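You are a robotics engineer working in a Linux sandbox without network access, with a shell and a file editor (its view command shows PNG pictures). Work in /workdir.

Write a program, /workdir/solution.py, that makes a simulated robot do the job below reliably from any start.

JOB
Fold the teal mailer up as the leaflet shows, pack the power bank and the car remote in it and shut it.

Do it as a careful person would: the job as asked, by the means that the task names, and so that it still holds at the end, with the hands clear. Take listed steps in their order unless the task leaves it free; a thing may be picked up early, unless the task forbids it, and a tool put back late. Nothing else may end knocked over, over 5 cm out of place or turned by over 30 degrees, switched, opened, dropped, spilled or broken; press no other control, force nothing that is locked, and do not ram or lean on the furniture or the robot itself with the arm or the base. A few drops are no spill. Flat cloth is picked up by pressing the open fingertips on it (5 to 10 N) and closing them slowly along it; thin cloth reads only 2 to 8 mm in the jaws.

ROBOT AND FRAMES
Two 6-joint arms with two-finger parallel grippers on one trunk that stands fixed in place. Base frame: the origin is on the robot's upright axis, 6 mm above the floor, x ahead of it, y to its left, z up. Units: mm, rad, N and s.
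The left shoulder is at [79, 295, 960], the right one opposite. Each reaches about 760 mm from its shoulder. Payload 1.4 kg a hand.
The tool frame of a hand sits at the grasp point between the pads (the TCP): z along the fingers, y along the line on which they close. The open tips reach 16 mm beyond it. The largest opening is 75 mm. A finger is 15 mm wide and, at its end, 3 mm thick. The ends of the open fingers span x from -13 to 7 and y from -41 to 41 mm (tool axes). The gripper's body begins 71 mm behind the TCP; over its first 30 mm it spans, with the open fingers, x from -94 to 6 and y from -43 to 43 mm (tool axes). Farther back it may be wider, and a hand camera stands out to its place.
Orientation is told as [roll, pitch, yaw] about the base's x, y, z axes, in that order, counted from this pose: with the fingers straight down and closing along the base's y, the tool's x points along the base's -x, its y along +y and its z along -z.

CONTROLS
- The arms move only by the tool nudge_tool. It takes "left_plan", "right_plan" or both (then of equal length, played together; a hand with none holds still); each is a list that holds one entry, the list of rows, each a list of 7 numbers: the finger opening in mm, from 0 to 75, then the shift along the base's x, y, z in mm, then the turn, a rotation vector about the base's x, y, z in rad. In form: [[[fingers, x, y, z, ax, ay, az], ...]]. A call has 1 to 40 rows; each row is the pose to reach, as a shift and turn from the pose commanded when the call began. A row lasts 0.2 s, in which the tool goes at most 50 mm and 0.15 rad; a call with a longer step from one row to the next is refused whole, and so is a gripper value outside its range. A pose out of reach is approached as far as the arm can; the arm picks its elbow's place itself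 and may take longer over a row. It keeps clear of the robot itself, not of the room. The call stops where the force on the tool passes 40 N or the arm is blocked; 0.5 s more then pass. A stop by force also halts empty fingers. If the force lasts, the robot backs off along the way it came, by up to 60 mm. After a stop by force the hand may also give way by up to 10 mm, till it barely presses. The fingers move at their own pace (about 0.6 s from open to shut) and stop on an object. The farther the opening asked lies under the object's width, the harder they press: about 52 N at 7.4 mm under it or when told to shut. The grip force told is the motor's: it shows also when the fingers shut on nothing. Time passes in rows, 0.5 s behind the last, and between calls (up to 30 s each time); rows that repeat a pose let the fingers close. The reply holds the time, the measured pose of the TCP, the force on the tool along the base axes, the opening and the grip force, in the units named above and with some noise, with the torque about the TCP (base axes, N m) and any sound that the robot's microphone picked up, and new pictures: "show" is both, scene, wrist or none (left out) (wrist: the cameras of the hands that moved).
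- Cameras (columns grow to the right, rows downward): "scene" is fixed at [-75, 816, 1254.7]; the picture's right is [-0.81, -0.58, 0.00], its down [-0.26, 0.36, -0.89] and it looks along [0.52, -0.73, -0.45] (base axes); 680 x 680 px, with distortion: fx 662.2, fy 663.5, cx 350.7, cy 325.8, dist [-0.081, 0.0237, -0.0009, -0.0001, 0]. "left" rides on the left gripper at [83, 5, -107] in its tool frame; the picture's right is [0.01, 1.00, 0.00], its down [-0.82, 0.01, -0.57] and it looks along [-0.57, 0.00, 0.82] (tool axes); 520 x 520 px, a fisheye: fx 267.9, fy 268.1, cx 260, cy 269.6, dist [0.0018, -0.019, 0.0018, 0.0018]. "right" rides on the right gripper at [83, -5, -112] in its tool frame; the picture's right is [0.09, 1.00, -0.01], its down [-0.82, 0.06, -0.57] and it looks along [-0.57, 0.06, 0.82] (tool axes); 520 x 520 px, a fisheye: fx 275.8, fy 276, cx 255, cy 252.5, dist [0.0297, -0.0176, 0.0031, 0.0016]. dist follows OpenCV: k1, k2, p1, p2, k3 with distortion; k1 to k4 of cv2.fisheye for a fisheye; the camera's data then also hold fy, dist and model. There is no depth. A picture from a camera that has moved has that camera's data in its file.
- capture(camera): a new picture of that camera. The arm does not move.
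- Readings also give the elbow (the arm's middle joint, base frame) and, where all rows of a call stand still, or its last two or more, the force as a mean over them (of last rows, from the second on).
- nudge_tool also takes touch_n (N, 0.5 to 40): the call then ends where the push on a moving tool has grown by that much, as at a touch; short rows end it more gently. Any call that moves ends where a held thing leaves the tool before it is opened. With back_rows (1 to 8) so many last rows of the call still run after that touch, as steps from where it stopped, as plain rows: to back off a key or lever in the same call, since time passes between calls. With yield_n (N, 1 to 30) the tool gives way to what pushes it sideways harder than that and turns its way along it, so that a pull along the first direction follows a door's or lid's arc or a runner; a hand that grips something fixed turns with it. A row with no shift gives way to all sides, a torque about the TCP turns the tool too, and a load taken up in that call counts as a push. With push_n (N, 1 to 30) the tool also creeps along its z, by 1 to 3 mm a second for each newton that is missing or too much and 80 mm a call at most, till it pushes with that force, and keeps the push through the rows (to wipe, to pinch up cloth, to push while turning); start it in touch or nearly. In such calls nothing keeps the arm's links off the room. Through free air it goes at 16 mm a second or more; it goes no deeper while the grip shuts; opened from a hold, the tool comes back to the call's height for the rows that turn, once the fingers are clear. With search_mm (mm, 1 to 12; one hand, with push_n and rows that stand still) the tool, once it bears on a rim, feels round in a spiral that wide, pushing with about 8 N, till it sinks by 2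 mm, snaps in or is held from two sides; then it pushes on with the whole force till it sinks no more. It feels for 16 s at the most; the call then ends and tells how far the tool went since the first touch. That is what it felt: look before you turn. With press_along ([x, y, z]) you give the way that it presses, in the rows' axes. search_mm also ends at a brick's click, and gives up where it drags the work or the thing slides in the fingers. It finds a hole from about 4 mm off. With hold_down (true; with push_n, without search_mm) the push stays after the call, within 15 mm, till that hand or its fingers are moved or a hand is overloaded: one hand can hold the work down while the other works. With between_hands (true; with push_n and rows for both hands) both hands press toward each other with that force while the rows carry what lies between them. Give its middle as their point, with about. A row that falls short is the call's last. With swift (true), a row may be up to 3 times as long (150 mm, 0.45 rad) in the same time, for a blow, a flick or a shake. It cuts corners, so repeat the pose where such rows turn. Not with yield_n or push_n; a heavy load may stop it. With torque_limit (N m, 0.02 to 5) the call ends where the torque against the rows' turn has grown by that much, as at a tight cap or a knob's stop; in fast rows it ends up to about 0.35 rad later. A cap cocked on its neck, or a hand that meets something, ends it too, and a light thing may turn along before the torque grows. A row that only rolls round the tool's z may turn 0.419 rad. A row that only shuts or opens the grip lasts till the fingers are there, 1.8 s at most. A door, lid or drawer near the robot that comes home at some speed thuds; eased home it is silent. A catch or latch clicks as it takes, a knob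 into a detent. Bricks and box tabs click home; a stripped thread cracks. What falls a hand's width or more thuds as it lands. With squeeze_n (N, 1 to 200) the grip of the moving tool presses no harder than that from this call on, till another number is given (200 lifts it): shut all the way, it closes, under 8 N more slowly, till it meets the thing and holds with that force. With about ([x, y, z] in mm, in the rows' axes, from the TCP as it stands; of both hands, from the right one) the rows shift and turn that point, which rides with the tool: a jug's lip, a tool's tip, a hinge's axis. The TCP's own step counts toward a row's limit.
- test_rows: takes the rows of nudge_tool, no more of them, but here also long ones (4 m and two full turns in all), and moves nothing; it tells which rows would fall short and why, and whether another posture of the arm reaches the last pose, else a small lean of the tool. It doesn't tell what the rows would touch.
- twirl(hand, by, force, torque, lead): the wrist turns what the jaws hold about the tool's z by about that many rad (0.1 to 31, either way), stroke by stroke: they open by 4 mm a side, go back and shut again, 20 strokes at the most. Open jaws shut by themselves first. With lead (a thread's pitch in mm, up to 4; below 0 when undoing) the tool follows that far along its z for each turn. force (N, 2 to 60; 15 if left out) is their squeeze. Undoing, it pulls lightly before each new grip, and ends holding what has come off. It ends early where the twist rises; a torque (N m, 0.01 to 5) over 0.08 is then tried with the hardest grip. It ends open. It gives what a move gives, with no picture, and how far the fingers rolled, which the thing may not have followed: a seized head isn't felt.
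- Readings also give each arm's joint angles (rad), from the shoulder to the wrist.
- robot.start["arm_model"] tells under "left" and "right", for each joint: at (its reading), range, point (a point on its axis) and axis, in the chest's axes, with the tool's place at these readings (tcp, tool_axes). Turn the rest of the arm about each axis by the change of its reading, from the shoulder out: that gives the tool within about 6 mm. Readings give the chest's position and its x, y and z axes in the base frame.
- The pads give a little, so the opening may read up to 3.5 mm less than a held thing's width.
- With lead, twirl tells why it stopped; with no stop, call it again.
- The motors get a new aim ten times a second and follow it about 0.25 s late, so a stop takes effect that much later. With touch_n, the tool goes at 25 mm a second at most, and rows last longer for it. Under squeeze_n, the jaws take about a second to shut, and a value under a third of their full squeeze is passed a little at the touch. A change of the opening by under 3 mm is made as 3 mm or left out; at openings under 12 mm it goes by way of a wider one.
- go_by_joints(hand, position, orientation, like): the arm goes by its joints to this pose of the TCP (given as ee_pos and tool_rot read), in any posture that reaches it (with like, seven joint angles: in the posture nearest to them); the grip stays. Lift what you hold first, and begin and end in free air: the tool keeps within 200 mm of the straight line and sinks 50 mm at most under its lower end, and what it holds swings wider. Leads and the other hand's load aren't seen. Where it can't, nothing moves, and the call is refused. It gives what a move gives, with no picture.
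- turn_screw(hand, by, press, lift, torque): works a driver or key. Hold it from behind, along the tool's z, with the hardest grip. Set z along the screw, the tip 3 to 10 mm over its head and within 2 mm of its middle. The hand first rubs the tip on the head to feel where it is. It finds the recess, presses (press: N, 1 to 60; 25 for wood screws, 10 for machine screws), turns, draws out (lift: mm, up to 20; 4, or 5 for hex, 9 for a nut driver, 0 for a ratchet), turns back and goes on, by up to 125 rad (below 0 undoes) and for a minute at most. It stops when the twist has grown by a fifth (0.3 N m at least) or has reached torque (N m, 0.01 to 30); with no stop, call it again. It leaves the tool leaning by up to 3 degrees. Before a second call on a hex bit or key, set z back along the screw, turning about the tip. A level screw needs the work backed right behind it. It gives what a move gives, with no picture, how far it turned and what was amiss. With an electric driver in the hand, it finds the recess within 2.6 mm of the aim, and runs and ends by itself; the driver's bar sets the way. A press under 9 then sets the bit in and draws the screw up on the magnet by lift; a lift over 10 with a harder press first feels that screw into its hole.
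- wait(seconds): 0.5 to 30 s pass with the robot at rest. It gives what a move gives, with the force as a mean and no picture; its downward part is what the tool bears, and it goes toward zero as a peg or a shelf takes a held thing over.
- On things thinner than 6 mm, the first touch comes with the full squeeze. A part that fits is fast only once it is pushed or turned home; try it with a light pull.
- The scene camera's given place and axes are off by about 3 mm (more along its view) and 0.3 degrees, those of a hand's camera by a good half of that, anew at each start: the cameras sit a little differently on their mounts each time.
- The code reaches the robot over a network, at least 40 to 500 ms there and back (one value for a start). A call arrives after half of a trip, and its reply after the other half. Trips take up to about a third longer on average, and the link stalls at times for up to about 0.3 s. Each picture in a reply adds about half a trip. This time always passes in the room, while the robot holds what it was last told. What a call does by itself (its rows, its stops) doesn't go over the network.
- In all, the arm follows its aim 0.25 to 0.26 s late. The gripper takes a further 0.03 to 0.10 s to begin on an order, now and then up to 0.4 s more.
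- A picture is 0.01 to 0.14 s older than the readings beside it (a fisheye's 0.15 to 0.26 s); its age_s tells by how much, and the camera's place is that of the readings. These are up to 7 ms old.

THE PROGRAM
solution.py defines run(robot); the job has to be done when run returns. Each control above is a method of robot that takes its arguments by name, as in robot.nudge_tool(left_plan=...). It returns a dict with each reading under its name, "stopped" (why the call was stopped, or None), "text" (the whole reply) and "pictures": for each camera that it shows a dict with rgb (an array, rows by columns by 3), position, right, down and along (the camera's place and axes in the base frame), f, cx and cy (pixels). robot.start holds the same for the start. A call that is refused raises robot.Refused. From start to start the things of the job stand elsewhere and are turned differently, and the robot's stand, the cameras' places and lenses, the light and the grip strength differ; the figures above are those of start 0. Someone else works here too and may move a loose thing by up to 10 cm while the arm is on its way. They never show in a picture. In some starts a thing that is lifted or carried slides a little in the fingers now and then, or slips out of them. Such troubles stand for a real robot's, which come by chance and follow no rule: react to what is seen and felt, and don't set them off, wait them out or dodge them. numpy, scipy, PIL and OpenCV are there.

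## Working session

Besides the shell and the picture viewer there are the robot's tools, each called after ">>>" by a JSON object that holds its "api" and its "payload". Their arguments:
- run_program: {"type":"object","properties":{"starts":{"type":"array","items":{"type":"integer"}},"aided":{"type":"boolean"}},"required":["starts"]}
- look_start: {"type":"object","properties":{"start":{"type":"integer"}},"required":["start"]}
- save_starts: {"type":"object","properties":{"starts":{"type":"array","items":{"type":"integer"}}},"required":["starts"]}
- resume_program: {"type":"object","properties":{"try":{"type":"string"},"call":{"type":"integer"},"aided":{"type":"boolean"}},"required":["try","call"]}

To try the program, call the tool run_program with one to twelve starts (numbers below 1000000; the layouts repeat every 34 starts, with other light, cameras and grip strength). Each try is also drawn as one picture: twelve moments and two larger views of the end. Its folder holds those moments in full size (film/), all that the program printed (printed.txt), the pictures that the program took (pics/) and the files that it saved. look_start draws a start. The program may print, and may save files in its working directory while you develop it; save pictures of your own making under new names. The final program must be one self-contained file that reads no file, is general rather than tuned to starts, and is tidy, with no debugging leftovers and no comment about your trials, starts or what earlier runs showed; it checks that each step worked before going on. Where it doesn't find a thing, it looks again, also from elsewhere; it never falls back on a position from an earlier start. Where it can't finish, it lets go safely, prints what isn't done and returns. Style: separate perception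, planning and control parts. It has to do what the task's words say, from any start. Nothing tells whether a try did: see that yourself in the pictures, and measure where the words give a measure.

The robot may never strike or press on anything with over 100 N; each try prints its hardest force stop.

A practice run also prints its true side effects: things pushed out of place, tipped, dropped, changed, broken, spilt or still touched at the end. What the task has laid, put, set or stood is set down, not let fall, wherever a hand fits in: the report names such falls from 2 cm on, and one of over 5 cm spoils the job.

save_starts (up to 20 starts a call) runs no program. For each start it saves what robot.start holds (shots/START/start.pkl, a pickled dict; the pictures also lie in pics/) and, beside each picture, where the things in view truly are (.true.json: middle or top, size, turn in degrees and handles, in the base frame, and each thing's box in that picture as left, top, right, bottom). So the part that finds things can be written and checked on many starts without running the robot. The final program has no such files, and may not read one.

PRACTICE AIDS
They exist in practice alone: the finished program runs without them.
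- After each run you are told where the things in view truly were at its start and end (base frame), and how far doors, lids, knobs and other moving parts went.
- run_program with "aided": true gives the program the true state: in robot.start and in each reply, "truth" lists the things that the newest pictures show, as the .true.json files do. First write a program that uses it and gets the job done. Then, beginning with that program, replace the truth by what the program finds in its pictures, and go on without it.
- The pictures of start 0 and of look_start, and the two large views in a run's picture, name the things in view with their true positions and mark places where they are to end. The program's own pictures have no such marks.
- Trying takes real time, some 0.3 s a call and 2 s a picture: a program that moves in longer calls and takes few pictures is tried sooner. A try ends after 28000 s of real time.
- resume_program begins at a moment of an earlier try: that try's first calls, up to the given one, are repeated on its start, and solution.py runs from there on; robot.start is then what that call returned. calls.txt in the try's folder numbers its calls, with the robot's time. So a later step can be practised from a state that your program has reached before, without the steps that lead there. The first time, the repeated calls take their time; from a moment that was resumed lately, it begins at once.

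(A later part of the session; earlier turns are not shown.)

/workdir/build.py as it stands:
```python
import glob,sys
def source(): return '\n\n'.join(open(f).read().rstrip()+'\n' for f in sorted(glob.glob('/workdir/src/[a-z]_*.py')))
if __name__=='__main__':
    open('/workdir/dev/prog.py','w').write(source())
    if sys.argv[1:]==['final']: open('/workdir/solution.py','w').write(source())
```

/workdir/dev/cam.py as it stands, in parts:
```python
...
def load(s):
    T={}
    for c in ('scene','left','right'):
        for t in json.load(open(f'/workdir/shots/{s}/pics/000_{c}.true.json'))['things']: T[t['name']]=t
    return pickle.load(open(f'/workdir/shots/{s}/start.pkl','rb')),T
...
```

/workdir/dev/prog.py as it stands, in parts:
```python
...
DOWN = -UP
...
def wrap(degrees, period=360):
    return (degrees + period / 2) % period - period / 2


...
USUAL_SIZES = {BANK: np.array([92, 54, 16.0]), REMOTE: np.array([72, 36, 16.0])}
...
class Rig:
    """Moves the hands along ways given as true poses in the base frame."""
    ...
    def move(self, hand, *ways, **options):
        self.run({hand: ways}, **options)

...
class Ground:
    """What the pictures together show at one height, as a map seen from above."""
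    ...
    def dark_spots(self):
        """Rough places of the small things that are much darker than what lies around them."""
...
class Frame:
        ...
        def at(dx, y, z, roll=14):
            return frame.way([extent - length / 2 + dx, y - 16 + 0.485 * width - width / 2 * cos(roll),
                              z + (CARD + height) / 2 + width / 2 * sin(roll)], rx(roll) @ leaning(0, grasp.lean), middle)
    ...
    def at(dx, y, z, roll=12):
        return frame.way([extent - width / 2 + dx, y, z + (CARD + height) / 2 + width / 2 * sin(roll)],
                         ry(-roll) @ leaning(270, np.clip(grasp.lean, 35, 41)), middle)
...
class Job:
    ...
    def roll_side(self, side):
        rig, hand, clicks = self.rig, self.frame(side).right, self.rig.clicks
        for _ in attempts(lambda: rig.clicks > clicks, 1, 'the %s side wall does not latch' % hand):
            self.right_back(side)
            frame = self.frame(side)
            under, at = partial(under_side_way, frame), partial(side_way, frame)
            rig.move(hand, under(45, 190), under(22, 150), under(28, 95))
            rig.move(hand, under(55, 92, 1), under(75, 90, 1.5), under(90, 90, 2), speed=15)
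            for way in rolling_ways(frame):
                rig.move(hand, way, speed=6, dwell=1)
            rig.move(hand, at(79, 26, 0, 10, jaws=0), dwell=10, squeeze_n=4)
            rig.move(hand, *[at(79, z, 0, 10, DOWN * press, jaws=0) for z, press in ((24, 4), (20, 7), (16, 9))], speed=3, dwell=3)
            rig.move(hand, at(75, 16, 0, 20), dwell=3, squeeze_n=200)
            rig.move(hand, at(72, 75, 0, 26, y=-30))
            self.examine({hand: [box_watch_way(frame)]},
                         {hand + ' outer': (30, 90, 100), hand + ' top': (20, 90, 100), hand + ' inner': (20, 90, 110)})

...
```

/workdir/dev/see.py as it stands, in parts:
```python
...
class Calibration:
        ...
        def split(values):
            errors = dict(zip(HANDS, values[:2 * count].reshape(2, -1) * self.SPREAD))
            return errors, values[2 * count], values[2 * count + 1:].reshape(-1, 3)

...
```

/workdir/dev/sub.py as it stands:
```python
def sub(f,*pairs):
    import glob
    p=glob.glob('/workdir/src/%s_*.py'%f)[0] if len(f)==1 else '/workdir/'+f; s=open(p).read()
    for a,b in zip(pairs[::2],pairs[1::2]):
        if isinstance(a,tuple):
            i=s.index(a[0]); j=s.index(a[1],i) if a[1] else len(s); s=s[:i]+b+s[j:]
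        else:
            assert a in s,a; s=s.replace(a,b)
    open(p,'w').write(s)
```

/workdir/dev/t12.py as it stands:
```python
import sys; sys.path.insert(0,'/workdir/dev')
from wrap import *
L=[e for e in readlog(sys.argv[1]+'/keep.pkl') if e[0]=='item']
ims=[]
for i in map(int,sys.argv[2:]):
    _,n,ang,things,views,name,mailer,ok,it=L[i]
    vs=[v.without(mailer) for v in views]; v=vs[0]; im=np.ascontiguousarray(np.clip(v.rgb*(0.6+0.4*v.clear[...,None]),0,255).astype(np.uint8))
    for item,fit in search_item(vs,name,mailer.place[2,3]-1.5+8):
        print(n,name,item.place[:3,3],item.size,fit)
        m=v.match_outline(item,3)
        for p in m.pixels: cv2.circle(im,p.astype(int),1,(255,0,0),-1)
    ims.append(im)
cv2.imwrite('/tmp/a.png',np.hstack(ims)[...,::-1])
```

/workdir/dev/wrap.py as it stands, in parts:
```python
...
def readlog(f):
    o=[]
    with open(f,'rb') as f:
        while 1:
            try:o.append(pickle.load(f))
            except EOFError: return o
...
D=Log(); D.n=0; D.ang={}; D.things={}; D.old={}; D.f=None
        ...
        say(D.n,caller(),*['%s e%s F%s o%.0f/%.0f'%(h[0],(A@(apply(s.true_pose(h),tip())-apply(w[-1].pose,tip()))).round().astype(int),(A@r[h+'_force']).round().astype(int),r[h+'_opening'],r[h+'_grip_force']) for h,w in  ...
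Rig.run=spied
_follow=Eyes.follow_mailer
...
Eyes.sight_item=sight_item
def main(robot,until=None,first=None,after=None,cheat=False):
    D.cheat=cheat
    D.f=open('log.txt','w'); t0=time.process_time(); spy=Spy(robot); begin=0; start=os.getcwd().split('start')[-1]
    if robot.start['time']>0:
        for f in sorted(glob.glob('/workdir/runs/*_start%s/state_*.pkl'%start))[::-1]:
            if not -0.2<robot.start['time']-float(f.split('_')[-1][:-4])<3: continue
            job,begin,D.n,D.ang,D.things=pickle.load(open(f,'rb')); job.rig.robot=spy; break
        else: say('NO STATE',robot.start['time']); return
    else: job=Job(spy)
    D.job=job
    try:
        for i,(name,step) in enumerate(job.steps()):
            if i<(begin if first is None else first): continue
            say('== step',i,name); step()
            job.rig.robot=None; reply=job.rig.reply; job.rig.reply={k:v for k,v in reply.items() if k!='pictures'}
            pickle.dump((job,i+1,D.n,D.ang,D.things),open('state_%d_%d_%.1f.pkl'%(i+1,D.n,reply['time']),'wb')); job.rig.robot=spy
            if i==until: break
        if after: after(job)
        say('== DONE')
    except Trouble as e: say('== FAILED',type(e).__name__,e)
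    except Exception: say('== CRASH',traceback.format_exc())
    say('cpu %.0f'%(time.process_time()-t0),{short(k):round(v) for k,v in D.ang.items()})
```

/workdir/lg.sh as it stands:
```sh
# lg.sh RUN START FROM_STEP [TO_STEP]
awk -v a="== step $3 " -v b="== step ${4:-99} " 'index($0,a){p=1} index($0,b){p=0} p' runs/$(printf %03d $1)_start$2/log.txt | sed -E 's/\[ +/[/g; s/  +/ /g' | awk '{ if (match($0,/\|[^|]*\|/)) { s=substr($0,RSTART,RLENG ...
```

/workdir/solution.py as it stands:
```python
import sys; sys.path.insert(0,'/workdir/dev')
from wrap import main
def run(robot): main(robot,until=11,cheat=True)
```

```bash
cd /workdir && bash lg.sh 73 28 4 | tail -n +10 | cut -c1-210
```

```text
 SEEN 0s [411.7 -44.8] -0.5 tuck=15(16)
140 fold_back+7 l e[0 0 1] F[-1 -1 1] o0/44 
141 fold_back+8 l e[-1 1 -1] F[2 1 -1] o0/43 
142 fold_back+9 l e[-1 -1 3] F[3 -1 0] o0/44 |407 -45 y-1|tuck=18 lid=8 back=130
144 fold_back+12 l e[-1 -14 12] F[0 7 24] o0/44 |407 -47 y-1|tuck=8 lid=-15 rw=-15 lw=-15 back=153 rbe=-46 lbe=-46
145 fold_back+15 l e[0 0 -1] F[1 0 -2] o0/44 lid=-1 lw=-2 back=90 rbe=-22 lbe=-22
146 fold_back+17 l e[0 -1 -1] F[-1 0 0] o0/44 tuck=13
 SEEN 0s [413.3 -47.4] -0.4 back=90(90) lid=-4(-1) lbe=-23(-22) rbe=-23(-22) rw=0(-15)
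 CHEAT (np.int64(127), np.int64(139))
148 release_front+3 r e[-1 0 -2] F[-1 0 -1] o0/44 |406 -34 y-2|rw=-2 lfe=-39 rfe=-39 front=96
149 release_front+5 l e[0 -1 0] F[-1 0 0] o0/44 r e[0 1 -1] F[1 1 -1] o0/44 
 SEEN 1s [411.9 -34.4] -2.0 front=93(96) lfe=-38(-39) rfe=-37(-39) rw=-13(-2)
 CHEAT (np.int64(355), np.int64(441))
== step 5 turn
152 turn_to_face+3 r e[-1 1 0] F[-1 1 0] o0/44 
153 turn_to_face+4 l e[-1 0 0] F[1 -1 1] o0/43 
154 hold_front+3 l e[1 -1 1] F[-1 2 1] o40/0 
155 hold_front+4 l e[1 1 0] F[-1 2 0] o40/0 
156 hold_front+5 l e[0 0 0] F[0 -1 0] o2/57 |406 -35 y-2|
157 turn_to_face+9 l e[0 1 0] F[-1 0 0] o2/57 |421 0 y-90|front=85
158 let_go+1 l e[0 0 0] F[0 0 0] o30/0 back=89
159 let_go+2 l e[-1 0 -1] F[0 -1 -2] o30/0 
160 examine_box+1 r e[0 1 1] F[0 1 1] o0/44 l e[1 0 -1] F[1 1 0] o30/0 
 SEEN 0s [426.8 0.4] -90.1
== step 6 ears
163 holding+3 r e[0 -1 0] F[-1 -1 0] o0/44 
164 hold_front+3 l e[0 -1 1] F[0 0 2] o40/0 
165 hold_front+4 l e[0 -1 0] F[0 0 0] o40/0 
166 hold_front+5 l e[0 0 0] F[-1 -2 0] o2/56 |422 0 y-90|front=84
167 holding+5 l e[-1 0 -1] F[-2 -2 6] o2/57 |422 -1 y-90|front=88
168 fold_ears+6 r e[0 -1 1] F[0 -3 0] o0/44 
169 fold_ears+7 r e[-1 4 4] F[1 -2 1] o0/44 back=74 rbe=162
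170 fold_ears+8 r e[0 0 -2] F[-1 0 -3] o0/44 rbe=87
171 fold_ears+9 r e[0 0 0] F[0 0 0] o0/44 
 SEEN 0s [429.4 1.6] -90.2 back=74(74) rbe=85(87)
173 fold_ears+6 r e[-1 -5 1] F[2 0 0] o0/44 |425 1 y-90|rfe=-47
174 fold_ears+7 r e[0 -2 1] F[0 -1 1] o0/43 rfe=164
175 fold_ears+8 r e[0 -1 -2] F[-1 1 -2] o0/44 rfe=88
176 fold_ears+9 r e[-1 -1 -1] F[0 0 0] o0/43 
 SEEN 0s [432.2 4.2] -89.4 back=73(74) rfe=82(88)
178 let_go+1 l e[0 0 -1] F[-1 0 -1] o30/0 
179 let_go+2 l e[0 -1 -2] F[0 -4 0] o30/0 
180 examine_box+1 r e[0 1 1] F[1 -2 -1] o0/44 l e[0 0 0] F[0 1 0] o30/0 
 SEEN 0s [430.1 0.3] -89.6
== step 7 side1
183 holding+3 l e[0 0 0] F[0 -1 0] o30/0 
184 hold_front+3 r e[0 0 1] F[-1 0 0] o40/0 
185 hold_front+4 r e[0 0 1] F[1 0 2] o40/0 
186 hold_front+5 r e[0 0 0] F[0 0 0] o2/57 |424 1 y-90|
187 holding+5 r e[2 0 -1] F[1 -2 8] o2/57 
188 fold_ears+6 l e[0 -1 2] F[0 -2 2] o0/44 
189 fold_ears+7 l e[1 4 4] F[-2 -2 1] o0/44 |425 1 y-90|lbe=162
190 fold_ears+8 l e[0 1 -2] F[0 -1 -3] o0/44 lbe=87
191 fold_ears+9 l e[0 0 0] F[0 0 0] o0/43 
 SEEN 0s [431.2 0. ] -89.8 back=73(73) lbe=86(87)
193 fold_ears+6 l e[1 -3 0] F[-1 -2 2] o0/43 |426 0 y-90|
194 fold_ears+7 l e[0 -2 0] F[0 0 1] o0/43 lfe=161
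195 fold_ears+8 l e[0 0 -2] F[0 -2 1] o0/44 back=72 lbe=83 lfe=86
196 fold_ears+9 l e[0 0 0] F[1 1 0] o0/44 
 SEEN 0s [432.7 -0.8] -90.1 back=72(72) lfe=84(86)
198 raise_side+5 r e[2 -1 -2] F[1 0 -1] o2/57 l e[0 0 1] F[1 -2 1] o0/44 |426 -2 y-90 t5|ro=4
199 raise_side+6 l e[0 0 -1] F[0 2 -3] o0/44 |426 -2 y-91 t5|
200 raise_side+7 r e[4 -2 -1] F[3 -1 7] o2/57 l e[-1 0 -2] F[-1 2 -1] o0/44 |426 -4 y-91|ro=1 lo=12 lt=7 li=6 front=90
201 raise_side+8 l e[0 2 2] F[-4 -1 2] o0/44 lbe=90 lo=90 lt=9 lfe=90
202 raise_side+9 l e[0 0 0] F[0 0 -2] o0/44 lt=1 li=1 lfe=86
203 raise_side+10 l e[0 -1 -1] F[0 0 -1] o0/44 
 SEEN 0s [433.1 -4.2] -90.5 back=72(72) lo=42(90)
 CHEAT (np.int64(199), np.int64(300))
205 right_back+4 l e[1 -1 -1] F[-1 0 0] o0/44 |426 -3 y-91|lbe=87
206 right_back+6 l e[-1 1 0] F[0 -3 1] o0/44 lw=1 back=93 lo=43
207 right_back+7 l e[1 0 -1] F[-2 3 -1] o0/44 back=91
208 right_back+9 l e[0 -1 0] F[0 2 0] o0/44 
 SEEN 0s [433.5 -4.8] -90.6 back=90(91) lo=95(43)
 CHEAT (np.int64(225), np.int64(265))
210 roll_side+6 l e[0 0 -1] F[0 4 -2] o0/44 
211 roll_side+7 l e[2 -1 2] F[-2 0 -3] o0/44 lbe=89 lo=88 lfe=89
212 roll_side+9 l e[6 0 4] F[-3 0 2] o10/0 lo=90 lt=13 li=9
213 roll_side+9 l e[7 0 6] F[-2 0 3] o20/0 lt=37 li=11
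214 roll_side+9 l e[4 -2 1] F[0 1 5] o29/1 lt=67 li=9
215 roll_side+9 l e[-2 -5 -4] F[-1 -1 10] o30/2 lo=86 lt=94 li=15
216 roll_side+9 l e[-3 -5 -5] F[2 1 9] o30/3 lt=90 li=39
217 roll_side+9 l e[-4 -5 -6] F[2 0 3] o33/2 lo=88 lt=98
218 roll_side+9 l e[0 -4 -3] F[0 0 3] o30/1 li=46
219 roll_side+9 l e[1 -4 -1] F[-1 -1 2] o24/0 |426 -2 y-91|lt=88 li=69
220 roll_side+9 l e[4 -2 1] F[-1 -3 5] o20/8 |427 -3 y-91|lo=90 li=73
 > 221 stopped in row 2 (left hand): the held thing left the tool; the commanded pose is now the measured one
222 roll_side+9 l e[1 1 1] F[0 1 0] o14/0 |428 -3 y-91|lt=71 li=105
223 roll_side+10 l e[0 0 1] F[-1 -2 1] o11/3 |428 -2 y-91|li=107
224 roll_side+11 l e[0 -1 -1] F[0 1 6] o11/4 
225 roll_side+12 l e[-1 -1 -1] F[1 2 0] o20/0 
226 roll_side+13 l e[-1 0 -1] F[0 0 -2] o24/0 
227 roll_side+14 l e[-2 0 -1] F[0 0 -1] o24/0 
 SEEN 0s [435. -2.7] -90.9 lfe=80(90) lbe=82(90) lo=90(90) lt=95(70) li=93(108)
 CHEAT (np.int64(202), np.int64(215))
== FAILED Trouble the left side wall does not latch
cpu 7 {'tuck': 13, 'lid': 0, 'rw': -2, 'lw': 0, 'back': 90, 'rbe': 87, 'lbe': 90, 'ro': 1, 'lo': 90, 'rt': 1, 'lt': 70, 'ri': 0, 'li': 108, 'lfe': 90, 'rfe': 88, 'front': 89}
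```

```bash
cd /workdir && grep -l click runs/*/log.txt; sed -n '/^def side_roll/,/^def [a-z]*(/p' dev/steps.py | head -30; for f in $(grep -l click runs/*/log.txt); do echo $f; grep -B9 -A3 click $f | sed -E 's/\[ +/[/g; s/  +/ /g' | cut -c1-170; done | head -90
```

```text
runs/050_start27/log.txt
runs/054_start27/log.txt
def side_roll(g,F):
    S=lambda *a,**k:side_way(F,*a,**k); h=F.right
    g.move(h,*[S(*w) for w in ((86,76,35,10,[-5,0,-1]),(78,70,35,20,[-6,0,-4]),(73,64,35,28,[-4,0,-8]),(72,59,35,28,[-2,0,-10]))],speed=6,tag='top',dwell=1)
    g.move(h,*[S(*w) for w in ((60,50,28,38,[1,0,-6]),(58,38,15,36,[1,0,-4]),(64,26,3,28,[0,0,-2]),(70,20,-3,22,None))],speed=8,tag='deep')
    g.move(h,S(78,18,-2,10,[0,0,-3],jaws=0),speed=8,tag='pinch',dwell=4)
def lid_way(F,out=0,op=None,x=-67,z=115,force=None):
    R=leaning(180,70); return F.way(np.array([x,52.5,z])-R[:,2]*out,R,opening=op,force=force)
def wing_way(F,a,psi,r=38,n=0):
    e=np.array([cos(a),-sin(a),0]); t=np.array([-sin(a),-cos(a),0])
    return F.way(np.array([77.5,52.5,112])+e*r-t*5,leaning(psi,65,-90),opening=0,force=t*n)
def wing(g,F):
runs/050_start27/log.txt
112 (78, 70) l e[5 0 5] F[-3 0 6] o20/0 |412 2 734 y-89 t0| lwt=38 liw=11
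113 (73, 64) l e[4 -1 2] F[0 0 6] o27/2 |412 2 734 y-89 t0| lwt=66
114 (72, 59) l e[-1 -4 -3] F[-1 0 11] o27/2 |412 2 734 y-89 t0| low=86 lwt=94 liw=15
115 (72, 56) l e[-3 -5 -4] F[1 0 9] o27/3 |412 2 734 y-89 t0| lwt=90 liw=38
116 (66, 50) l e[-3 -6 -6] F[2 0 4] o31/1 |411 3 734 y-89 t0| low=88 lwt=98 liw=41
117 (64, 38) l e[-2 -4 -3] F[1 0 3] o31/1 |411 3 734 y-89 t0| liw=48
118 (68, 30) l e[1 -3 -2] F[-1 -2 0] o24/2 |411 3 734 y-89 t0| liw=58
119 (74, 26) l e[5 -1 1] F[-2 -3 6] o21/17 |412 2 734 y-90 t0| low=90 lwt=93 liw=67
120 (79, 22) l e[6 0 4] F[-4 -6 16] o18/32 |413 2 734 y-90 t0| lbe=94 lfe=94 lwt=85 liw=79
 > 121 heard: click, click
121 (81, 18) l e[1 -2 -4] F[-2 -4 6] o9/45 |413 2 734 y-90 t0| lbe=90 lfe=90 lwt=82 liw=98
122 (81, 12) l e[-2 -10 -4] F[-1 -4 20] o9/29 |412 3 734 y-89 t0|
123 open l e[0 0 -2] F[-1 1 -1] o34/0 |412 3 734 y-89 t0| liw=96
runs/054_start27/log.txt
139 (79, 26, 0, 10) [80. -6. 25.] o8.9/28 Fz0 89.9 73.4 106.8 tab x81.9 z1.0
140 (79, 26, 0, 10) [80. -6. 25.] o8.9/29 Fz1 89.9 73.4 106.8 tab x81.9 z1.0
141 (79, 24, 0, 10) [80. -7. 24.] o8.9/30 Fz9 89.9 73.4 106.8 tab x81.9 z1.0
142 (79, 20, 0, 10) [81. -6. 23.] o8.9/29 Fz21 90.3 73.9 106.3 tab x81.9 z0.9
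 > 143 heard: click, click
143 (79, 16, 0, 10) [82. -7. 20.] o8.9/30 Fz27 90.4 80.2 100.2 tab x81.9 z0.1
144 (78, 12, 0, 12) [78. -12. 7.] o19.9/0 Fz1 89.6 81.2 98.0 tab x80.7 z0.1
145 (74, 14, 0, 20) [74. -7. 13.] o19.9/0 Fz-1 89.6 81.2 98.0 tab x80.7 z0.1
```

```bash
cd /workdir && sed -E 's/\[ +/[/g; s/  +/ /g' runs/054_start27/log.txt | cut -c1-150 | tail -28; tail -22 runs/054_start27/solution.py; ls runs/05[123]*/log.txt; tail -12 runs/053_start27/log.txt | cut -c1-150
```

```text
139 (79, 26, 0, 10) [80. -6. 25.] o8.9/28 Fz0 89.9 73.4 106.8 tab x81.9 z1.0
140 (79, 26, 0, 10) [80. -6. 25.] o8.9/29 Fz1 89.9 73.4 106.8 tab x81.9 z1.0
141 (79, 24, 0, 10) [80. -7. 24.] o8.9/30 Fz9 89.9 73.4 106.8 tab x81.9 z1.0
142 (79, 20, 0, 10) [81. -6. 23.] o8.9/29 Fz21 90.3 73.9 106.3 tab x81.9 z0.9
 > 143 heard: click, click
143 (79, 16, 0, 10) [82. -7. 20.] o8.9/30 Fz27 90.4 80.2 100.2 tab x81.9 z0.1
144 (78, 12, 0, 12) [78. -12. 7.] o19.9/0 Fz1 89.6 81.2 98.0 tab x80.7 z0.1
145 (74, 14, 0, 20) [74. -7. 13.] o19.9/0 Fz-1 89.6 81.2 98.0 tab x80.7 z0.1
146 (74, 14, 0, 20) [74. -7. 13.] o19.9/0 Fz-1 89.6 81.2 98.0 tab x80.7 z0.1
148 top10 r e[2 -4 -2] F[0 -1 10] o5/0 |408 7 734 y-89 t0| riw=98 bw=89 rwt=81 row=90 rbe=90 fw=89 rfe=90 lbe=90 tf=18 low=90 lfe=90 lwt=84 liw=96
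149 top18 r e[3 -6 -4] F[-2 1 12] o5/0 |408 7 734 y-89 t0|
150 top25 r e[4 -8 -6] F[0 -1 20] o5/0 |408 7 734 y-89 t0| rwt=83
151 out r e[0 0 -2] F[0 3 0] o30/0 |408 7 734 y-89 t0| riw=95
import sys; sys.path.insert(0,'/workdir/dev')
from dbg import *
from steps import *
def run(robot):
  g=DRig(robot); L,R=HANDS
  try:
    G=Frame(g.place()); S=lambda *a,**k:side_way(G,*a,**k)
    def go(*w,**k):
      g.move(R,S(*w,**k),speed=6,dwell=1); a=g.ang; r=g.reply; o,t,i=a['row'],a['rwt'],a['riw']
      g.say(g.n,w[:4],G.locate(g.true_pose(R),tip(r['right_opening']/2+1.5,4)).round(),'o%.1f/%.0f Fz%.0f'%(r['right_opening'],r['right_grip_force'],r['right_force'][2]),o,t,i,'tab x%.1f z%.1f'%(88.3+58*cos(o)+6.9*cos(o+t)+59*cos(o+t+i),58*sin(o)+6.9*sin(o+t)+59*sin(o+t+i)))
    g.move(R,S(78,26,0,14),squeeze_n=4)
    go(79,26,0,10,jaws=0); go(79,26,0,10,jaws=0)
    for z,f in ((24,4),(20,7),(16,9)): go(79,z,0,10,[0,0,-f],jaws=0)
    go(78,12,0,12,[0,0,-4],jaws=20); go(74,14,0,20); go(74,14,0,20)
    top_press(g,G)
  except Halted as e: g.say('HALT',e)
runs/051_start27/log.txt
runs/052_start27/log.txt
runs/053_start27/log.txt
134 (73, 24, -4, 19) [67. -2. 25.] o20.4/14 Fz0 90.4 89.5 72.3 tab x63.0 z1.8
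   > 135 stopped in row 2 (right hand): the held thing left the tool; the commanded pose is now the measured one
136 (76, 24, -4, 16) [76. -5. 24.] o15.6/0 Fz-0 89.8 69.8 108.3 tab x79.9 z1.4
137 (79, 24, -4, 13) [79. -5. 24.] o12.7/0 Fz0 89.8 70.4 107.6 tab x79.7 z1.4
138 (79, 20, -4, 13) [79. -7. 19.] o12.7/0 Fz1 89.8 70.4 107.5 tab x79.6 z1.4
139 (79, 16, -4, 13) [79. -7. 18.] o12.7/0 Fz1 89.8 70.4 107.5 tab x79.6 z1.4
   > 140 right hand out of reach, approached as far as the arm can: row 1 (row 1: the arm would meet the other arm; short by 4.0 mm and 0.0 rad)
HALT right hand out of reach, approached as far as the arm can row 1 (row 1: the arm would meet the other arm; short by 4.0 mm and 0.0 rad)
```

```bash
cd /workdir
python3 - <<'E'
import sys; sys.path.insert(0,'dev')
from sub import sub
sub('d',('    def dark_spots','        for label in'),'''    def spots(self):
        """Rough places of the small things that are much darker or bluer than what lies around them."""
        red, _, blue = np.moveaxis(np.where(np.isnan(self.colour), np.nanmedian(self.colour, axis=(0, 1)), self.colour), 2, 0)
        levels = [np.clip(45 * level, 0, 255).astype(np.uint8) for level in (red, red - blue + 3)]
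        odd = np.any([level < cv2.medianBlur(level, 41) - 0.4 * 45 for level in levels], axis=0)
        labels, count = ndimage.label(ndimage.binary_opening(ndimage.binary_fill_holes(odd), iterations=2))
''',
'def search_item(views, name, height):','def search_item(views, name, height, expected=()):',
'for place in Ground(views, height).dark_spots():','for place in (*expected, *Ground(views, height).spots()):')
sub('e','''        for item, fit in search_item(views, name, self.surface + USUAL_SIZES[name][2] / 2):''','''        expected = [self.items[name].place] if name in self.items else []
        for item, fit in search_item(views, name, self.surface + USUAL_SIZES[name][2] / 2, expected):''')
sub('g',('            rig.move(hand, at(79, 26, 0, 10, jaws=0)','            rig.move(hand, at(75, 16'),'''            rig.move(hand, at(79, 26, 0, 10, jaws=0), dwell=8, squeeze_n=30)
            for z, press in ((24, 4), (20, 7), (16, 9), (13, 11), (10, 13)):
                if rig.clicks < clicks + 2 and rig.push(hand) < 30:
                    rig.move(hand, at(79, z, 0, 10, DOWN * press, jaws=0), speed=2, dwell=2)
''')
sub('c','''    def picture(self''','''    def push(self, hand):
        return np.linalg.norm(self.reply[hand + '_force'])

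    def picture(self''')
E
python3 build.py; python3 dev/t12.py runs/072_start22 0 1;  sed -i 's/cheat=True/cheat=False/' solution.py; ls runs/073_start28 | grep state
```

```text
82 power bank [ 548.  -284.5  739.9] [92.6 54.4 16. ] 0.8205128205128205
82 power bank [ 265.9 -195.2  739.9] [93.1 54.7 16. ] 0.2714285714285714
82 power bank [ 824.5 -120.   739.9] [92.1 54.1 16. ] 0.23728813559322035
84 power bank [ 548.5 -280.4  739.9] [91.3 53.6 16. ] 0.987012987012987
84 power bank [ 855.7 -185.7  739.9] [93.1 54.7 16. ] 0.46835443037974683
state_5_151_320.6.pkl
state_6_162_346.8.pkl
state_7_182_396.2.pkl
```

>>> {"api": "run_program", "payload": {"starts": [22,28,7], "aided": true}}

```text
start 22: the program ran to its end; ended at 536 s after 282 calls; force stops 0; side effects: post box front is still touched; picture: runs/074_start22/film.png
truly, at the start (base frame, mm): teal mailer middle [383.0, -29.0, 732.0], turned -91.0 degrees; power bank middle [547.0, -272.0, 738.0], turned 104.0 degrees; teal mailer inside top [387.0, -30.0, 734.0], turned -91.0 degrees; car remote middle [282.0, 168.0, 739.0], turned 119.0 degrees; teal mailer left front ear middle [304.0, 79.0, 732.0], turned to -0.0 degrees (shut 90.0, open 0.0); teal mailer left outer wall middle [384.0, 88.0, 732.0], turned to -0.0 degrees (shut 90.0, open 0.0); teal mailer left wall top middle [385.0, 120.0, 732.0], turned to 0.0 degrees (shut 90.0, open 0.0); teal mailer front wall middle [302.0, -29.0, 732.0], turned to 0.0 degrees (shut 90.0, open 0.0); teal mailer left inner wall middle [385.0, 152.0, 732.0], turned to 0.0 degrees (shut 90.0, open 0.0); teal mailer left back ear middle [464.0, 77.0, 732.0], turned to 0.0 degrees (shut 90.0, open 0.0); teal mailer back wall middle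 [465.0, -30.0, 732.0], turned to -0.0 degrees (shut 90.0, open 0.0); teal mailer right front ear middle [302.0, -136.0, 732.0], turned to -0.0 degrees (shut 90.0, open 0.0); teal mailer right outer wall middle [382.0, -147.0, 732.0], turned to -0.0 degrees (shut 90.0, open 0.0); teal mailer left lid wing middle [546.0, 67.0, 732.0], turned to 0.0 degrees (shut 90.0, open 0.0); teal mailer lid middle [545.0, -31.0, 732.0], turned to -0.0 degrees (shut 90.0, open 0.0); teal mailer right back ear middle [462.0, -138.0, 732.0], turned to 0.0 degrees (shut 90.0, open 0.0)
truly, at the end (base frame, mm): teal mailer middle [423.0, 10.0, 732.0], turned -87.0 degrees; power bank middle [481.0, -350.0, 738.0], turned -6.0 degrees; teal mailer inside top [427.0, 11.0, 734.0], turned -87.0 degrees; car remote middle [443.0, 348.0, 739.0], turned -173.0 degrees; teal mailer left front ear middle [389.0, 96.0, 760.0], turned to 85.6 degrees (shut 90.0, open 0.0); teal mailer front wall middle [370.0, 8.0, 761.0], turned to 88.6 degrees (shut 90.0, open 0.0); teal mailer left back ear middle [449.0, 101.0, 760.0], turned to 79.4 degrees (shut 90.0, open 0.0); teal mailer left outer wall middle [418.0, 128.0, 733.0], turned to 0.9 degrees (shut 90.0, open 0.0); teal mailer left wall top middle [416.0, 160.0, 733.0], turned to 0.7 degrees (shut 90.0, open 0.0); teal mailer back wall middle [476.0, 13.0, 761.0], turned to 89.1 degrees (shut 90.0, open 0.0); teal mailer right lid wing middle [481.0, -85.0, 841.0], turned to 1.3 degrees (shut 90.0, open 0.0); teal mailer left lid wing middle [473.0, 111.0, 841.0], turned to -1.3 degrees (shut 90.0, open 0.0); teal mailer lid middle [477.0, 13.0, 841.0], turned to 0.3 degrees (shut 90.0, open 0.0); teal mailer right wall top middle [427.0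, -75.0, 791.0], turned to 78.1 degrees (shut 90.0, open 0.0); teal mailer right front ear middle [397.0, -76.0, 760.0], turned to 89.5 degrees (shut 90.0, open 0.0); teal mailer tuck flap middle [472.0, 13.0, 917.0], turned to 12.3 degrees (shut 90.0, open 0.0)
truly, parts that move: teal mailer left front ear turns from 90 (shut) to 0 (open) degrees: -0 at the start, -51.7 to 161.3 on the way, 85.6 at the end; teal mailer left outer wall turns from 90 (shut) to 0 (open) degrees: -0 at the start, -0 to 3.8 on the way, 0.9 at the end; teal mailer left wall top turns from 90 (shut) to 0 (open) degrees: 0 at the start, 0 to 0.7 on the way, 0.7 at the end; teal mailer front wall turns from 90 (shut) to 0 (open) degrees: 0 at the start, 0 to 151.9 on the way, 88.6 at the end; teal mailer left inner wall turns from 90 (shut) to 0 (open) degrees: 0 at the start, 0 to 0.4 on the way, 0.4 at the end; teal mailer left back ear turns from 90 (shut) to 0 (open) degrees: 0 at the start, -40.7 to 157.2 on the way, 79.4 at the end; teal mailer back wall turns from 90 (shut) to 0 (open) degrees: -0 at the start, -0 to 151.2 on the way, 89.1 at the end; teal mailer right front ear turns from 90 (shut) to 0 (open) degrees: -0 at the start, -51.7 to 161 on the way, 89.5 at the end

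start 28: the program ran to its end; ended at 506 s after 229 calls; force stops 0; side effects: post box front is still touched; picture: runs/074_start28/film.png
truly, at the start (base frame, mm): teal mailer middle [516.0, 54.0, 746.0], turned 47.0 degrees; power bank middle [457.0, 319.0, 752.0], turned 37.0 degrees; teal mailer inside top [513.0, 57.0, 748.0], turned 47.0 degrees; car remote middle [655.0, -404.0, 753.0], turned 133.0 degrees; teal mailer tuck flap middle [343.0, 217.0, 746.0], turned to -0.0 degrees (shut 90.0, open 0.0); teal mailer lid middle [398.0, 165.0, 746.0], turned to -0.0 degrees (shut 90.0, open 0.0); teal mailer right lid wing middle [465.0, 237.0, 746.0], turned to 0.0 degrees (shut 90.0, open 0.0); teal mailer left lid wing middle [331.0, 94.0, 746.0], turned to 0.0 degrees (shut 90.0, open 0.0); teal mailer back wall middle [457.0, 110.0, 746.0], turned to -0.0 degrees (shut 90.0, open 0.0); teal mailer right back ear middle [531.0, 188.0, 746.0], turned to 0.0 degrees (shut 90.0, open 0.0); teal mailer left back ear middle [384.0, 30.0, 746.0], turned to 0.0 degrees (shut 90.0, open 0.0); teal mailer right outer wall middle [597.0, 140.0, 746.0], turned to -0.0 degrees (shut 90.0, open 0.0); teal mailer left outer wall middle [436.0, -31.0, 746.0], turned to -0.0 degrees (shut 90.0, open 0.0); teal mailer right wall top middle [619.0, 164.0, 746.0], turned to 0.0 degrees (shut 90.0, open 0.0); teal mailer left wall top middle [414.0, -55.0, 746.0], turned to 0.0 degrees (shut 90.0, open 0.0); teal mailer right inner wall middle [640.0, 187.0, 746.0], turned to 0.0 degrees (shut 90.0, open 0.0)
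truly, at the end (base frame, mm): teal mailer middle [430.0, -3.0, 746.0], turned -91.0 degrees; power bank middle [453.0, 400.0, 752.0], turned 14.0 degrees; teal mailer inside top [434.0, -3.0, 748.0], turned -91.0 degrees; car remote middle [655.0, -404.0, 753.0], turned 133.0 degrees; teal mailer right front ear middle [397.0, -88.0, 774.0], turned to 86.9 degrees (shut 90.0, open 0.0); teal mailer front wall middle [377.0, -1.0, 775.0], turned to 89.0 degrees (shut 90.0, open 0.0); teal mailer right back ear middle [457.0, -90.0, 774.0], turned to 86.8 degrees (shut 90.0, open 0.0); teal mailer right outer wall middle [427.0, -120.0, 747.0], turned to 0.8 degrees (shut 90.0, open 0.0); teal mailer back wall middle [482.0, -4.0, 776.0], turned to 89.4 degrees (shut 90.0, open 0.0); teal mailer right wall top middle [426.0, -152.0, 747.0], turned to 0.7 degrees (shut 90.0, open 0.0); teal mailer left lid wing middle [485.0, 94.0, 856.0], turned to 1.4 degrees (shut 90.0, open 0.0); teal mailer right lid wing middle [481.0, -102.0, 856.0], turned to -1.2 degrees (shut 90.0, open 0.0); teal mailer lid middle [483.0, -4.0, 855.0], turned to 0.3 degrees (shut 90.0, open 0.0); teal mailer left wall top middle [432.0, 82.0, 806.0], turned to 69.5 degrees (shut 90.0, open 0.0); teal mailer tuck flap middle [478.0, -4.0, 931.0], turned to 12.6 degrees (shut 90.0, open 0.0); teal mailer left inner wall middle [432.0, 79.0, 778.0], turned to 108.9 degrees (shut 90.0, open 0.0)
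truly, parts that move: teal mailer tuck flap turns from 90 (shut) to 0 (open) degrees: -0 at the start, -0 to 41 on the way, 12.6 at the end; teal mailer lid turns from 90 (shut) to 0 (open) degrees: -0 at the start, -14 to 7.9 on the way, 0.3 at the end; teal mailer right lid wing turns from 90 (shut) to 0 (open) degrees: 0 at the start, -12.5 to 0.1 on the way, -1.2 at the end; teal mailer left lid wing turns from 90 (shut) to 0 (open) degrees: 0 at the start, -12.5 to 3 on the way, 1.4 at the end; teal mailer back wall turns from 90 (shut) to 0 (open) degrees: -0 at the start, -0 to 151.9 on the way, 89.4 at the end; teal mailer right back ear turns from 90 (shut) to 0 (open) degrees: 0 at the start, -42.8 to 162 on the way, 86.8 at the end; teal mailer left back ear turns from 90 (shut) to 0 (open) degrees: 0 at the start, -42.8 to 161.1 on the way, 89.5 at the end; teal mailer right outer wall turns from 90 (shut) to 0 (open) degrees: -0 at the start, -0 to 4.2 on the way, 0.8 at the end

start 7: the program ran to its end; ended at 427 s after 207 calls; force stops 0; side effects: post box front is still touched; picture: runs/074_start7/film.png
truly, at the start (base frame, mm): teal mailer middle [289.0, -32.0, 747.0], turned -98.0 degrees; power bank middle [430.0, 204.0, 754.0], turned 85.0 degrees; teal mailer inside top [293.0, -33.0, 749.0], turned -98.0 degrees; car remote middle [296.0, -424.0, 754.0], turned -146.0 degrees; teal mailer left outer wall middle [307.0, 84.0, 747.0], turned to -0.0 degrees (shut 90.0, open 0.0); teal mailer left front ear middle [226.0, 86.0, 747.0], turned to -0.0 degrees (shut 90.0, open 0.0); teal mailer front wall middle [209.0, -20.0, 747.0], turned to -0.0 degrees (shut 90.0, open 0.0); teal mailer left wall top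 middle [311.0, 116.0, 747.0], turned to 0.0 degrees (shut 90.0, open 0.0); teal mailer left back ear middle [384.0, 63.0, 747.0], turned to 0.0 degrees (shut 90.0, open 0.0); teal mailer back wall middle [370.0, -44.0, 747.0], turned to -0.0 degrees (shut 90.0, open 0.0); teal mailer left inner wall middle [316.0, 147.0, 747.0], turned to 0.0 degrees (shut 90.0, open 0.0); teal mailer right inner wall middle [263.0, -212.0, 747.0], turned to 0.0 degrees (shut 90.0, open 0.0); teal mailer right back ear middle [353.0, -151.0, 747.0], turned to 0.0 degrees (shut 90.0, open 0.0); teal mailer right wall top middle [268.0, -180.0, 747.0], turned to 0.0 degrees (shut 90.0, open 0.0); teal mailer right lid wing middle [435.0, -153.0, 747.0], turned to 0.0 degrees (shut 90.0, open 0.0); teal mailer right front ear middle [194.0, -127.0, 747.0], turned to -0.0 degrees (shut 90.0, open 0.0)
truly, at the end (base frame, mm): teal mailer middle [425.0, 7.0, 748.0], turned -90.0 degrees; power bank middle [476.0, 344.0, 754.0], turned 5.0 degrees; teal mailer inside top [429.0, 7.0, 749.0], turned -90.0 degrees; car remote middle [296.0, -424.0, 754.0], turned -146.0 degrees; teal mailer left front ear middle [395.0, 93.0, 775.0], turned to 86.8 degrees (shut 90.0, open 0.0); teal mailer front wall middle [372.0, 7.0, 776.0], turned to 89.1 degrees (shut 90.0, open 0.0); teal mailer left back ear middle [456.0, 92.0, 776.0], turned to 89.4 degrees (shut 90.0, open 0.0); teal mailer left outer wall middle [425.0, 124.0, 748.0], turned to 0.8 degrees (shut 90.0, open 0.0); teal mailer back wall middle [478.0, 7.0, 777.0], turned to 88.4 degrees (shut 90.0, open 0.0); teal mailer left wall top middle [425.0, 157.0, 748.0], turned to 0.5 degrees (shut 90.0, open 0.0); teal mailer right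 lid wing middle [482.0, -91.0, 857.0], turned to 0.2 degrees (shut 90.0, open 0.0); teal mailer lid middle [482.0, 7.0, 856.0], turned to -1.1 degrees (shut 90.0, open 0.0); teal mailer left lid wing middle [483.0, 105.0, 857.0], turned to -2.3 degrees (shut 90.0, open 0.0); teal mailer right front ear middle [395.0, -79.0, 775.0], turned to 87.2 degrees (shut 90.0, open 0.0); teal mailer right inner wall middle [425.0, -87.0, 805.0], turned to 63.4 degrees (shut 90.0, open 0.0); teal mailer tuck flap middle [480.0, 7.0, 932.0], turned to 12.9 degrees (shut 90.0, open 0.0)
truly, parts that move: teal mailer left outer wall turns from 90 (shut) to 0 (open) degrees: -0 at the start, -0 to 4.7 on the way, 0.8 at the end; teal mailer left front ear turns from 90 (shut) to 0 (open) degrees: -0 at the start, -68 to 163.1 on the way, 86.8 at the end; teal mailer front wall turns from 90 (shut) to 0 (open) degrees: -0 at the start, -0 to 158.6 on the way, 89.1 at the end; teal mailer left wall top turns from 90 (shut) to 0 (open) degrees: 0 at the start, 0 to 0.5 on the way, 0.5 at the end; teal mailer left back ear turns from 90 (shut) to 0 (open) degrees: 0 at the start, -48 to 167.6 on the way, 89.4 at the end; teal mailer back wall turns from 90 (shut) to 0 (open) degrees: -0 at the start, -0 to 153.4 on the way, 88.4 at the end; teal mailer left inner wall turns from 90 (shut) to 0 (open) degrees: 0 at the start, 0 to 0.1 on the way, 0.1 at the end; teal mailer right inner wall turns from 90 (shut) to 0 (open) degrees: 0 at the start, 0 to 111.1 on the way, 63.4 at the end
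```

```bash
cd /workdir && for s in 22 28 7; do echo "#$s"; bash lg.sh 74 $s 7 | grep -B1 -A40 -m1 roll_side | cut -c1-150 | grep -v ^cpu; done
```

```text
#22
 SEEN 0s [429. 4.6] -89.5 back=91(90)
262 roll_side+6 r e[-2 0 -1] F[1 2 -2] o0/44 
263 roll_side+7 r e[-2 -1 1] F[0 -1 -1] o0/44 rfe=90 ro=90 rbe=90
264 roll_side+9 r e[-6 0 5] F[4 -1 3] o10/0 ri=11 rt=17
265 roll_side+9 r e[-9 0 5] F[3 -2 4] o20/0 rt=41
266 roll_side+9 r e[-5 -1 1] F[-1 0 4] o29/1 |421 11 y-87|rt=65
267 roll_side+9 r e[1 -5 -5] F[1 -1 8] o29/3 ro=86 ri=18 rt=93
268 roll_side+9 r e[3 -6 -6] F[0 0 9] o29/2 ri=40 rt=88
269 roll_side+9 r e[5 -7 -7] F[-1 -1 3] o32/1 |421 10 y-88|ro=88 rt=98
270 roll_side+9 r e[1 -6 -4] F[0 0 3] o29/1 ri=45
271 roll_side+9 r e[0 -5 -2] F[1 -2 -1] o23/1 ri=58
 > 272 stopped in row 2 (right hand): the held thing left the tool; the commanded pose is now the measured one
273 roll_side+9 r e[-1 -1 0] F[1 -2 2] o19/1 |423 11 y-87|ri=89 rt=79
274 roll_side+9 r e[-1 1 1] F[0 -2 2] o12/3 ri=104 rt=71
275 roll_side+10 r e[2 1 0] F[1 -4 4] o9/37 ri=106 rt=75
276 roll_side+13 r e[2 0 1] F[1 -3 12] o9/38 ro=90
277 roll_side+13 r e[2 0 4] F[1 -5 19] o9/37 
278 roll_side+13 r e[3 -2 5] F[2 -10 28] o9/38 
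279 roll_side+14 r e[1 1 0] F[0 0 0] o20/0 ri=102 rt=77
280 roll_side+15 r e[-1 2 -2] F[-1 2 -1] o26/0 |423 10 y-87|
281 roll_side+16 r e[0 0 -1] F[0 0 -1] o26/0 
 SEEN 0s [432.8 4.7] -88.9 rfe=80(90) rbe=81(90) ro=90(90) rt=95(78) ri=94(102)
== FAILED Trouble the right side wall does not latch
#28
 SEEN 0s [434.5 -4.1] -90.6 back=91(90)
208 roll_side+6 l e[0 -1 -1] F[-1 1 0] o0/42 
209 roll_side+7 l e[3 -1 0] F[-1 -3 -1] o0/43 lbe=90 lo=90 lt=3 lfe=90
210 roll_side+9 l e[6 0 6] F[-3 -2 1] o10/0 lt=17 li=11
211 roll_side+9 l e[7 0 6] F[-2 0 4] o20/0 lt=40
212 roll_side+9 l e[5 -1 3] F[-1 1 5] o28/1 |428 -3 y-91|lt=63
213 roll_side+9 l e[-1 -4 -4] F[-2 -1 11] o28/2 lo=85 lt=92 li=18
214 roll_side+9 l e[-4 -5 -6] F[1 1 9] o28/4 lt=85 li=43
215 roll_side+9 l e[-5 -6 -7] F[2 1 2] o31/1 |427 -3 y-91|lo=88 lt=98
216 roll_side+9 l e[-3 -5 -3] F[0 -1 3] o31/0 |427 -2 y-91|li=46
217 roll_side+9 l e[0 -4 -2] F[0 -1 3] o24/2 li=58
218 roll_side+9 l e[3 -2 1] F[-1 -3 2] o20/12 |428 -3 y-92|lo=90 lt=89 li=72
 > 219 stopped in row 2 (left hand): the held thing left the tool; the commanded pose is now the measured one
220 roll_side+9 l e[1 1 1] F[1 0 -1] o12/0 |430 -3 y-92|lt=71 li=104
221 roll_side+10 l e[0 0 1] F[1 1 1] o9/35 lt=70 li=110
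222 roll_side+13 l e[-1 -1 2] F[0 -1 9] o9/34 
223 roll_side+13 l e[-2 -1 4] F[-3 -4 18] o9/34 front=89
224 roll_side+13 l e[-3 -1 6] F[-2 -8 26] o9/35 
225 roll_side+13 l e[-3 -3 5] F[-2 -10 28] o9/35 lt=71 li=109
226 roll_side+14 l e[-1 0 0] F[1 0 0] o20/0 lt=70
227 roll_side+15 l e[0 0 -1] F[-1 0 -2] o26/0 
228 roll_side+16 l e[-1 1 0] F[0 0 0] o26/0 |430 -3 y-91|
 SEEN 0s [436.7 -3.6] -91.2 lfe=80(90) lbe=82(90) lo=90(90) lt=95(70) li=93(109)
== FAILED Trouble the left side wall does not latch
#7
 SEEN 0s [428.3 6.2] -90.2 back=92(91)
186 roll_side+6 r e[-1 -1 0] F[1 1 0] o0/40 rbe=86
187 roll_side+7 r e[-1 -1 1] F[1 0 -1] o0/39 rbe=89 rfe=89 ro=89
188 roll_side+9 r e[-6 0 5] F[3 0 2] o10/0 ri=10 rt=15 ro=90
189 roll_side+9 r e[-8 0 5] F[3 -1 4] o20/0 rt=38
190 roll_side+9 r e[-5 -2 1] F[0 2 5] o26/1 rt=64
191 roll_side+9 r e[2 -4 -4] F[1 -1 9] o27/2 ri=14 rt=93 ro=84
192 roll_side+9 r e[3 -5 -6] F[-1 1 9] o27/3 ri=40 rt=85
193 roll_side+9 r e[5 -4 -6] F[0 0 4] o33/2 ri=38 rt=98 ro=89
194 roll_side+9 r e[2 -3 -3] F[0 -1 3] o31/1 ri=43
195 roll_side+9 r e[-1 -3 -2] F[1 -1 3] o24/2 |424 8 y-90|ri=56
196 roll_side+9 r e[-4 -1 1] F[2 -4 5] o20/7 |425 9 y-90|ri=71 rt=91 ro=90
 > 197 stopped in row 2 (right hand): the held thing left the tool; the commanded pose is now the measured one
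198 roll_side+9 r e[-1 1 1] F[1 -1 0] o14/2 |425 8 y-90|ri=99 rt=73
199 roll_side+10 r e[1 0 1] F[0 1 3] o9/35 |426 8 y-90|ri=111 rt=69
200 roll_side+13 r e[1 0 2] F[-1 -2 8] o9/34 
201 roll_side+13 r e[3 0 4] F[2 -7 21] o9/35 
202 roll_side+13 r e[4 -1 6] F[3 -8 27] o9/35 
203 roll_side+13 r e[4 -2 6] F[3 -8 30] o9/34 
204 roll_side+14 r e[-1 -1 0] F[-2 1 0] o20/1 ri=98 rt=72
205 roll_side+15 r e[0 -1 0] F[-2 1 -2] o26/0 |425 7 y-90|back=88 ri=63 rbe=85 rt=54 rfe=87 ro=52
206 roll_side+16 r e[0 0 -1] F[-1 1 1] o26/0 
 SEEN 0s [429.2 -12. ] -90.2 back=94(88) rfe=81(87) ro=66(52) rt=37(54) ri=91(63)
== FAILED Trouble the right side wall does not latch
```

```bash
cd /workdir
python3 - <<'E'
import sys; sys.path.insert(0,'dev')
from sub import sub
sub('dev/wrap.py',"""Rig.run=spied""","""        with open('ord.pkl','ab') as f: pickle.dump((r['time'],D.n,s.ordered,s.jaws,s.clicks,m,D.job.eyes.items,D.ang,D.things),f)
Rig.run=spied""",
("        for f in sorted(glob","    else: job=Job"),"""        now=robot.start['time']; tm=lambda f:float(f.split('_')[-1][:-4]); dirs=['/workdir/runs/%03d_start%s'%(k,start) for k in src]
        f=max((f for d in dirs for f in glob.glob(d+'/state_*.pkl') if tm(f)<now+.1),key=tm)
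        job,begin,D.n,D.ang,D.things=pickle.load(open(f,'rb')); g=job.rig; g.robot=spy
        later=[o for d in dirs if os.path.exists(d+'/ord.pkl') for o in readlog(d+'/ord.pkl') if tm(f)+.1<o[0]<now+.1]
        if later: _,D.n,g.ordered,g.jaws,g.clicks,job.eyes.mailer,job.eyes.items,D.ang,D.things=later[-1]; g.reply={**g.reply,**robot.start}; begin=99
""","after=None,cheat=False","after=None,cheat=False,src=()")
sub('g',('            rig.move(hand, at(79, 26, 0, 10, jaws=0)','            rig.move(hand, at(72, 75'),'''            rig.move(hand, at(79, 26, 0, 10, jaws=0), dwell=8, squeeze_n=12)
            for z, press in ((24, 4), (20, 7), (16, 9), (12, 10), (9, 10)):
                if rig.clicks < clicks + 2 and rig.push(hand) < 30:
                    rig.move(hand, at(79, z, 0, 10, DOWN * press, jaws=0), speed=2, dwell=2)
            rig.move(hand, at(75, 14, 0, 20), dwell=3, squeeze_n=200)
''')
E
python3 build.py; ls runs/074_start7 runs/074_start28 runs/074_start22| grep state_7; sed -i 's/cheat=False/src=[74]/' solution.py
```

```text
state_7_234_433.8.pkl
state_7_180_390.1.pkl
state_7_158_318.3.pkl
```

>>> {"api": "resume_program", "payload": {"try": "074_start7", "call": 158, "aided": true}}

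```text
start 7: the program ran to its end; ended at 427 s after 50 calls; force stops 0; side effects: post box front is still touched; picture: runs/075_start7/film.png
truly, at the start (base frame, mm): teal mailer middle [289.0, -32.0, 747.0], turned -98.0 degrees; power bank middle [430.0, 204.0, 754.0], turned 85.0 degrees; teal mailer inside top [293.0, -33.0, 749.0], turned -98.0 degrees; car remote middle [296.0, -424.0, 754.0], turned -146.0 degrees; teal mailer left outer wall middle [307.0, 84.0, 747.0], turned to -0.0 degrees (shut 90.0, open 0.0); teal mailer left front ear middle [226.0, 86.0, 747.0], turned to -0.0 degrees (shut 90.0, open 0.0); teal mailer front wall middle [209.0, -20.0, 747.0], turned to -0.0 degrees (shut 90.0, open 0.0); teal mailer left wall top middle [311.0, 116.0, 747.0], turned to 0.0 degrees (shut 90.0, open 0.0); teal mailer left back ear middle [384.0, 63.0, 747.0], turned to 0.0 degrees (shut 90.0, open 0.0); teal mailer back wall middle [370.0, -44.0, 747.0], turned to -0.0 degrees (shut 90.0, open 0.0); teal mailer left inner wall middle [316.0, 147.0, 747.0], turned to 0.0 degrees (shut 90.0, open 0.0); teal mailer right inner wall middle [263.0, -212.0, 747.0], turned to 0.0 degrees (shut 90.0, open 0.0); teal mailer right back ear middle [353.0, -151.0, 747.0], turned to 0.0 degrees (shut 90.0, open 0.0); teal mailer right wall top middle [268.0, -180.0, 747.0], turned to 0.0 degrees (shut 90.0, open 0.0); teal mailer right lid wing middle [435.0, -153.0, 747.0], turned to 0.0 degrees (shut 90.0, open 0.0); teal mailer right front ear middle [194.0, -127.0, 747.0], turned to -0.0 degrees (shut 90.0, open 0.0)
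truly, at the end (base frame, mm): teal mailer middle [424.0, 9.0, 748.0], turned -90.0 degrees; power bank middle [476.0, 344.0, 754.0], turned 5.0 degrees; teal mailer inside top [428.0, 9.0, 749.0], turned -90.0 degrees; car remote middle [296.0, -424.0, 754.0], turned -146.0 degrees; teal mailer left front ear middle [394.0, 95.0, 775.0], turned to 86.8 degrees (shut 90.0, open 0.0); teal mailer front wall middle [371.0, 9.0, 776.0], turned to 89.2 degrees (shut 90.0, open 0.0); teal mailer left back ear middle [454.0, 94.0, 776.0], turned to 89.4 degrees (shut 90.0, open 0.0); teal mailer left outer wall middle [424.0, 127.0, 748.0], turned to 0.8 degrees (shut 90.0, open 0.0); teal mailer back wall middle [477.0, 9.0, 777.0], turned to 88.8 degrees (shut 90.0, open 0.0); teal mailer left wall top middle [424.0, 159.0, 748.0], turned to 0.6 degrees (shut 90.0, open 0.0); teal mailer right lid wing middle [480.0, -89.0, 857.0], turned to 0.2 degrees (shut 90.0, open 0.0); teal mailer lid middle [480.0, 9.0, 856.0], turned to -1.2 degrees (shut 90.0, open 0.0); teal mailer left lid wing middle [480.0, 107.0, 857.0], turned to -2.3 degrees (shut 90.0, open 0.0); teal mailer right front ear middle [394.0, -77.0, 775.0], turned to 87.9 degrees (shut 90.0, open 0.0); teal mailer right inner wall middle [424.0, -85.0, 806.0], turned to 59.7 degrees (shut 90.0, open 0.0); teal mailer tuck flap middle [477.0, 9.0, 932.0], turned to 12.9 degrees (shut 90.0, open 0.0)
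truly, parts that move: teal mailer left outer wall turns from 90 (shut) to 0 (open) degrees: -0 at the start, -0 to 4.5 on the way, 0.8 at the end; teal mailer left front ear turns from 90 (shut) to 0 (open) degrees: -0 at the start, -68 to 163.1 on the way, 86.8 at the end; teal mailer front wall turns from 90 (shut) to 0 (open) degrees: -0 at the start, -0 to 158.6 on the way, 89.2 at the end; teal mailer left wall top turns from 90 (shut) to 0 (open) degrees: 0 at the start, 0 to 0.6 on the way, 0.6 at the end; teal mailer left back ear turns from 90 (shut) to 0 (open) degrees: 0 at the start, -48 to 167.6 on the way, 89.4 at the end; teal mailer back wall turns from 90 (shut) to 0 (open) degrees: -0 at the start, -0 to 153.4 on the way, 88.8 at the end; teal mailer left inner wall turns from 90 (shut) to 0 (open) degrees: 0 at the start, 0 to 0.2 on the way, 0.2 at the end; teal mailer right inner wall turns from 90 (shut) to 0 (open) degrees: 0 at the start, 0 to 108.7 on the way, 59.7 at the end
```

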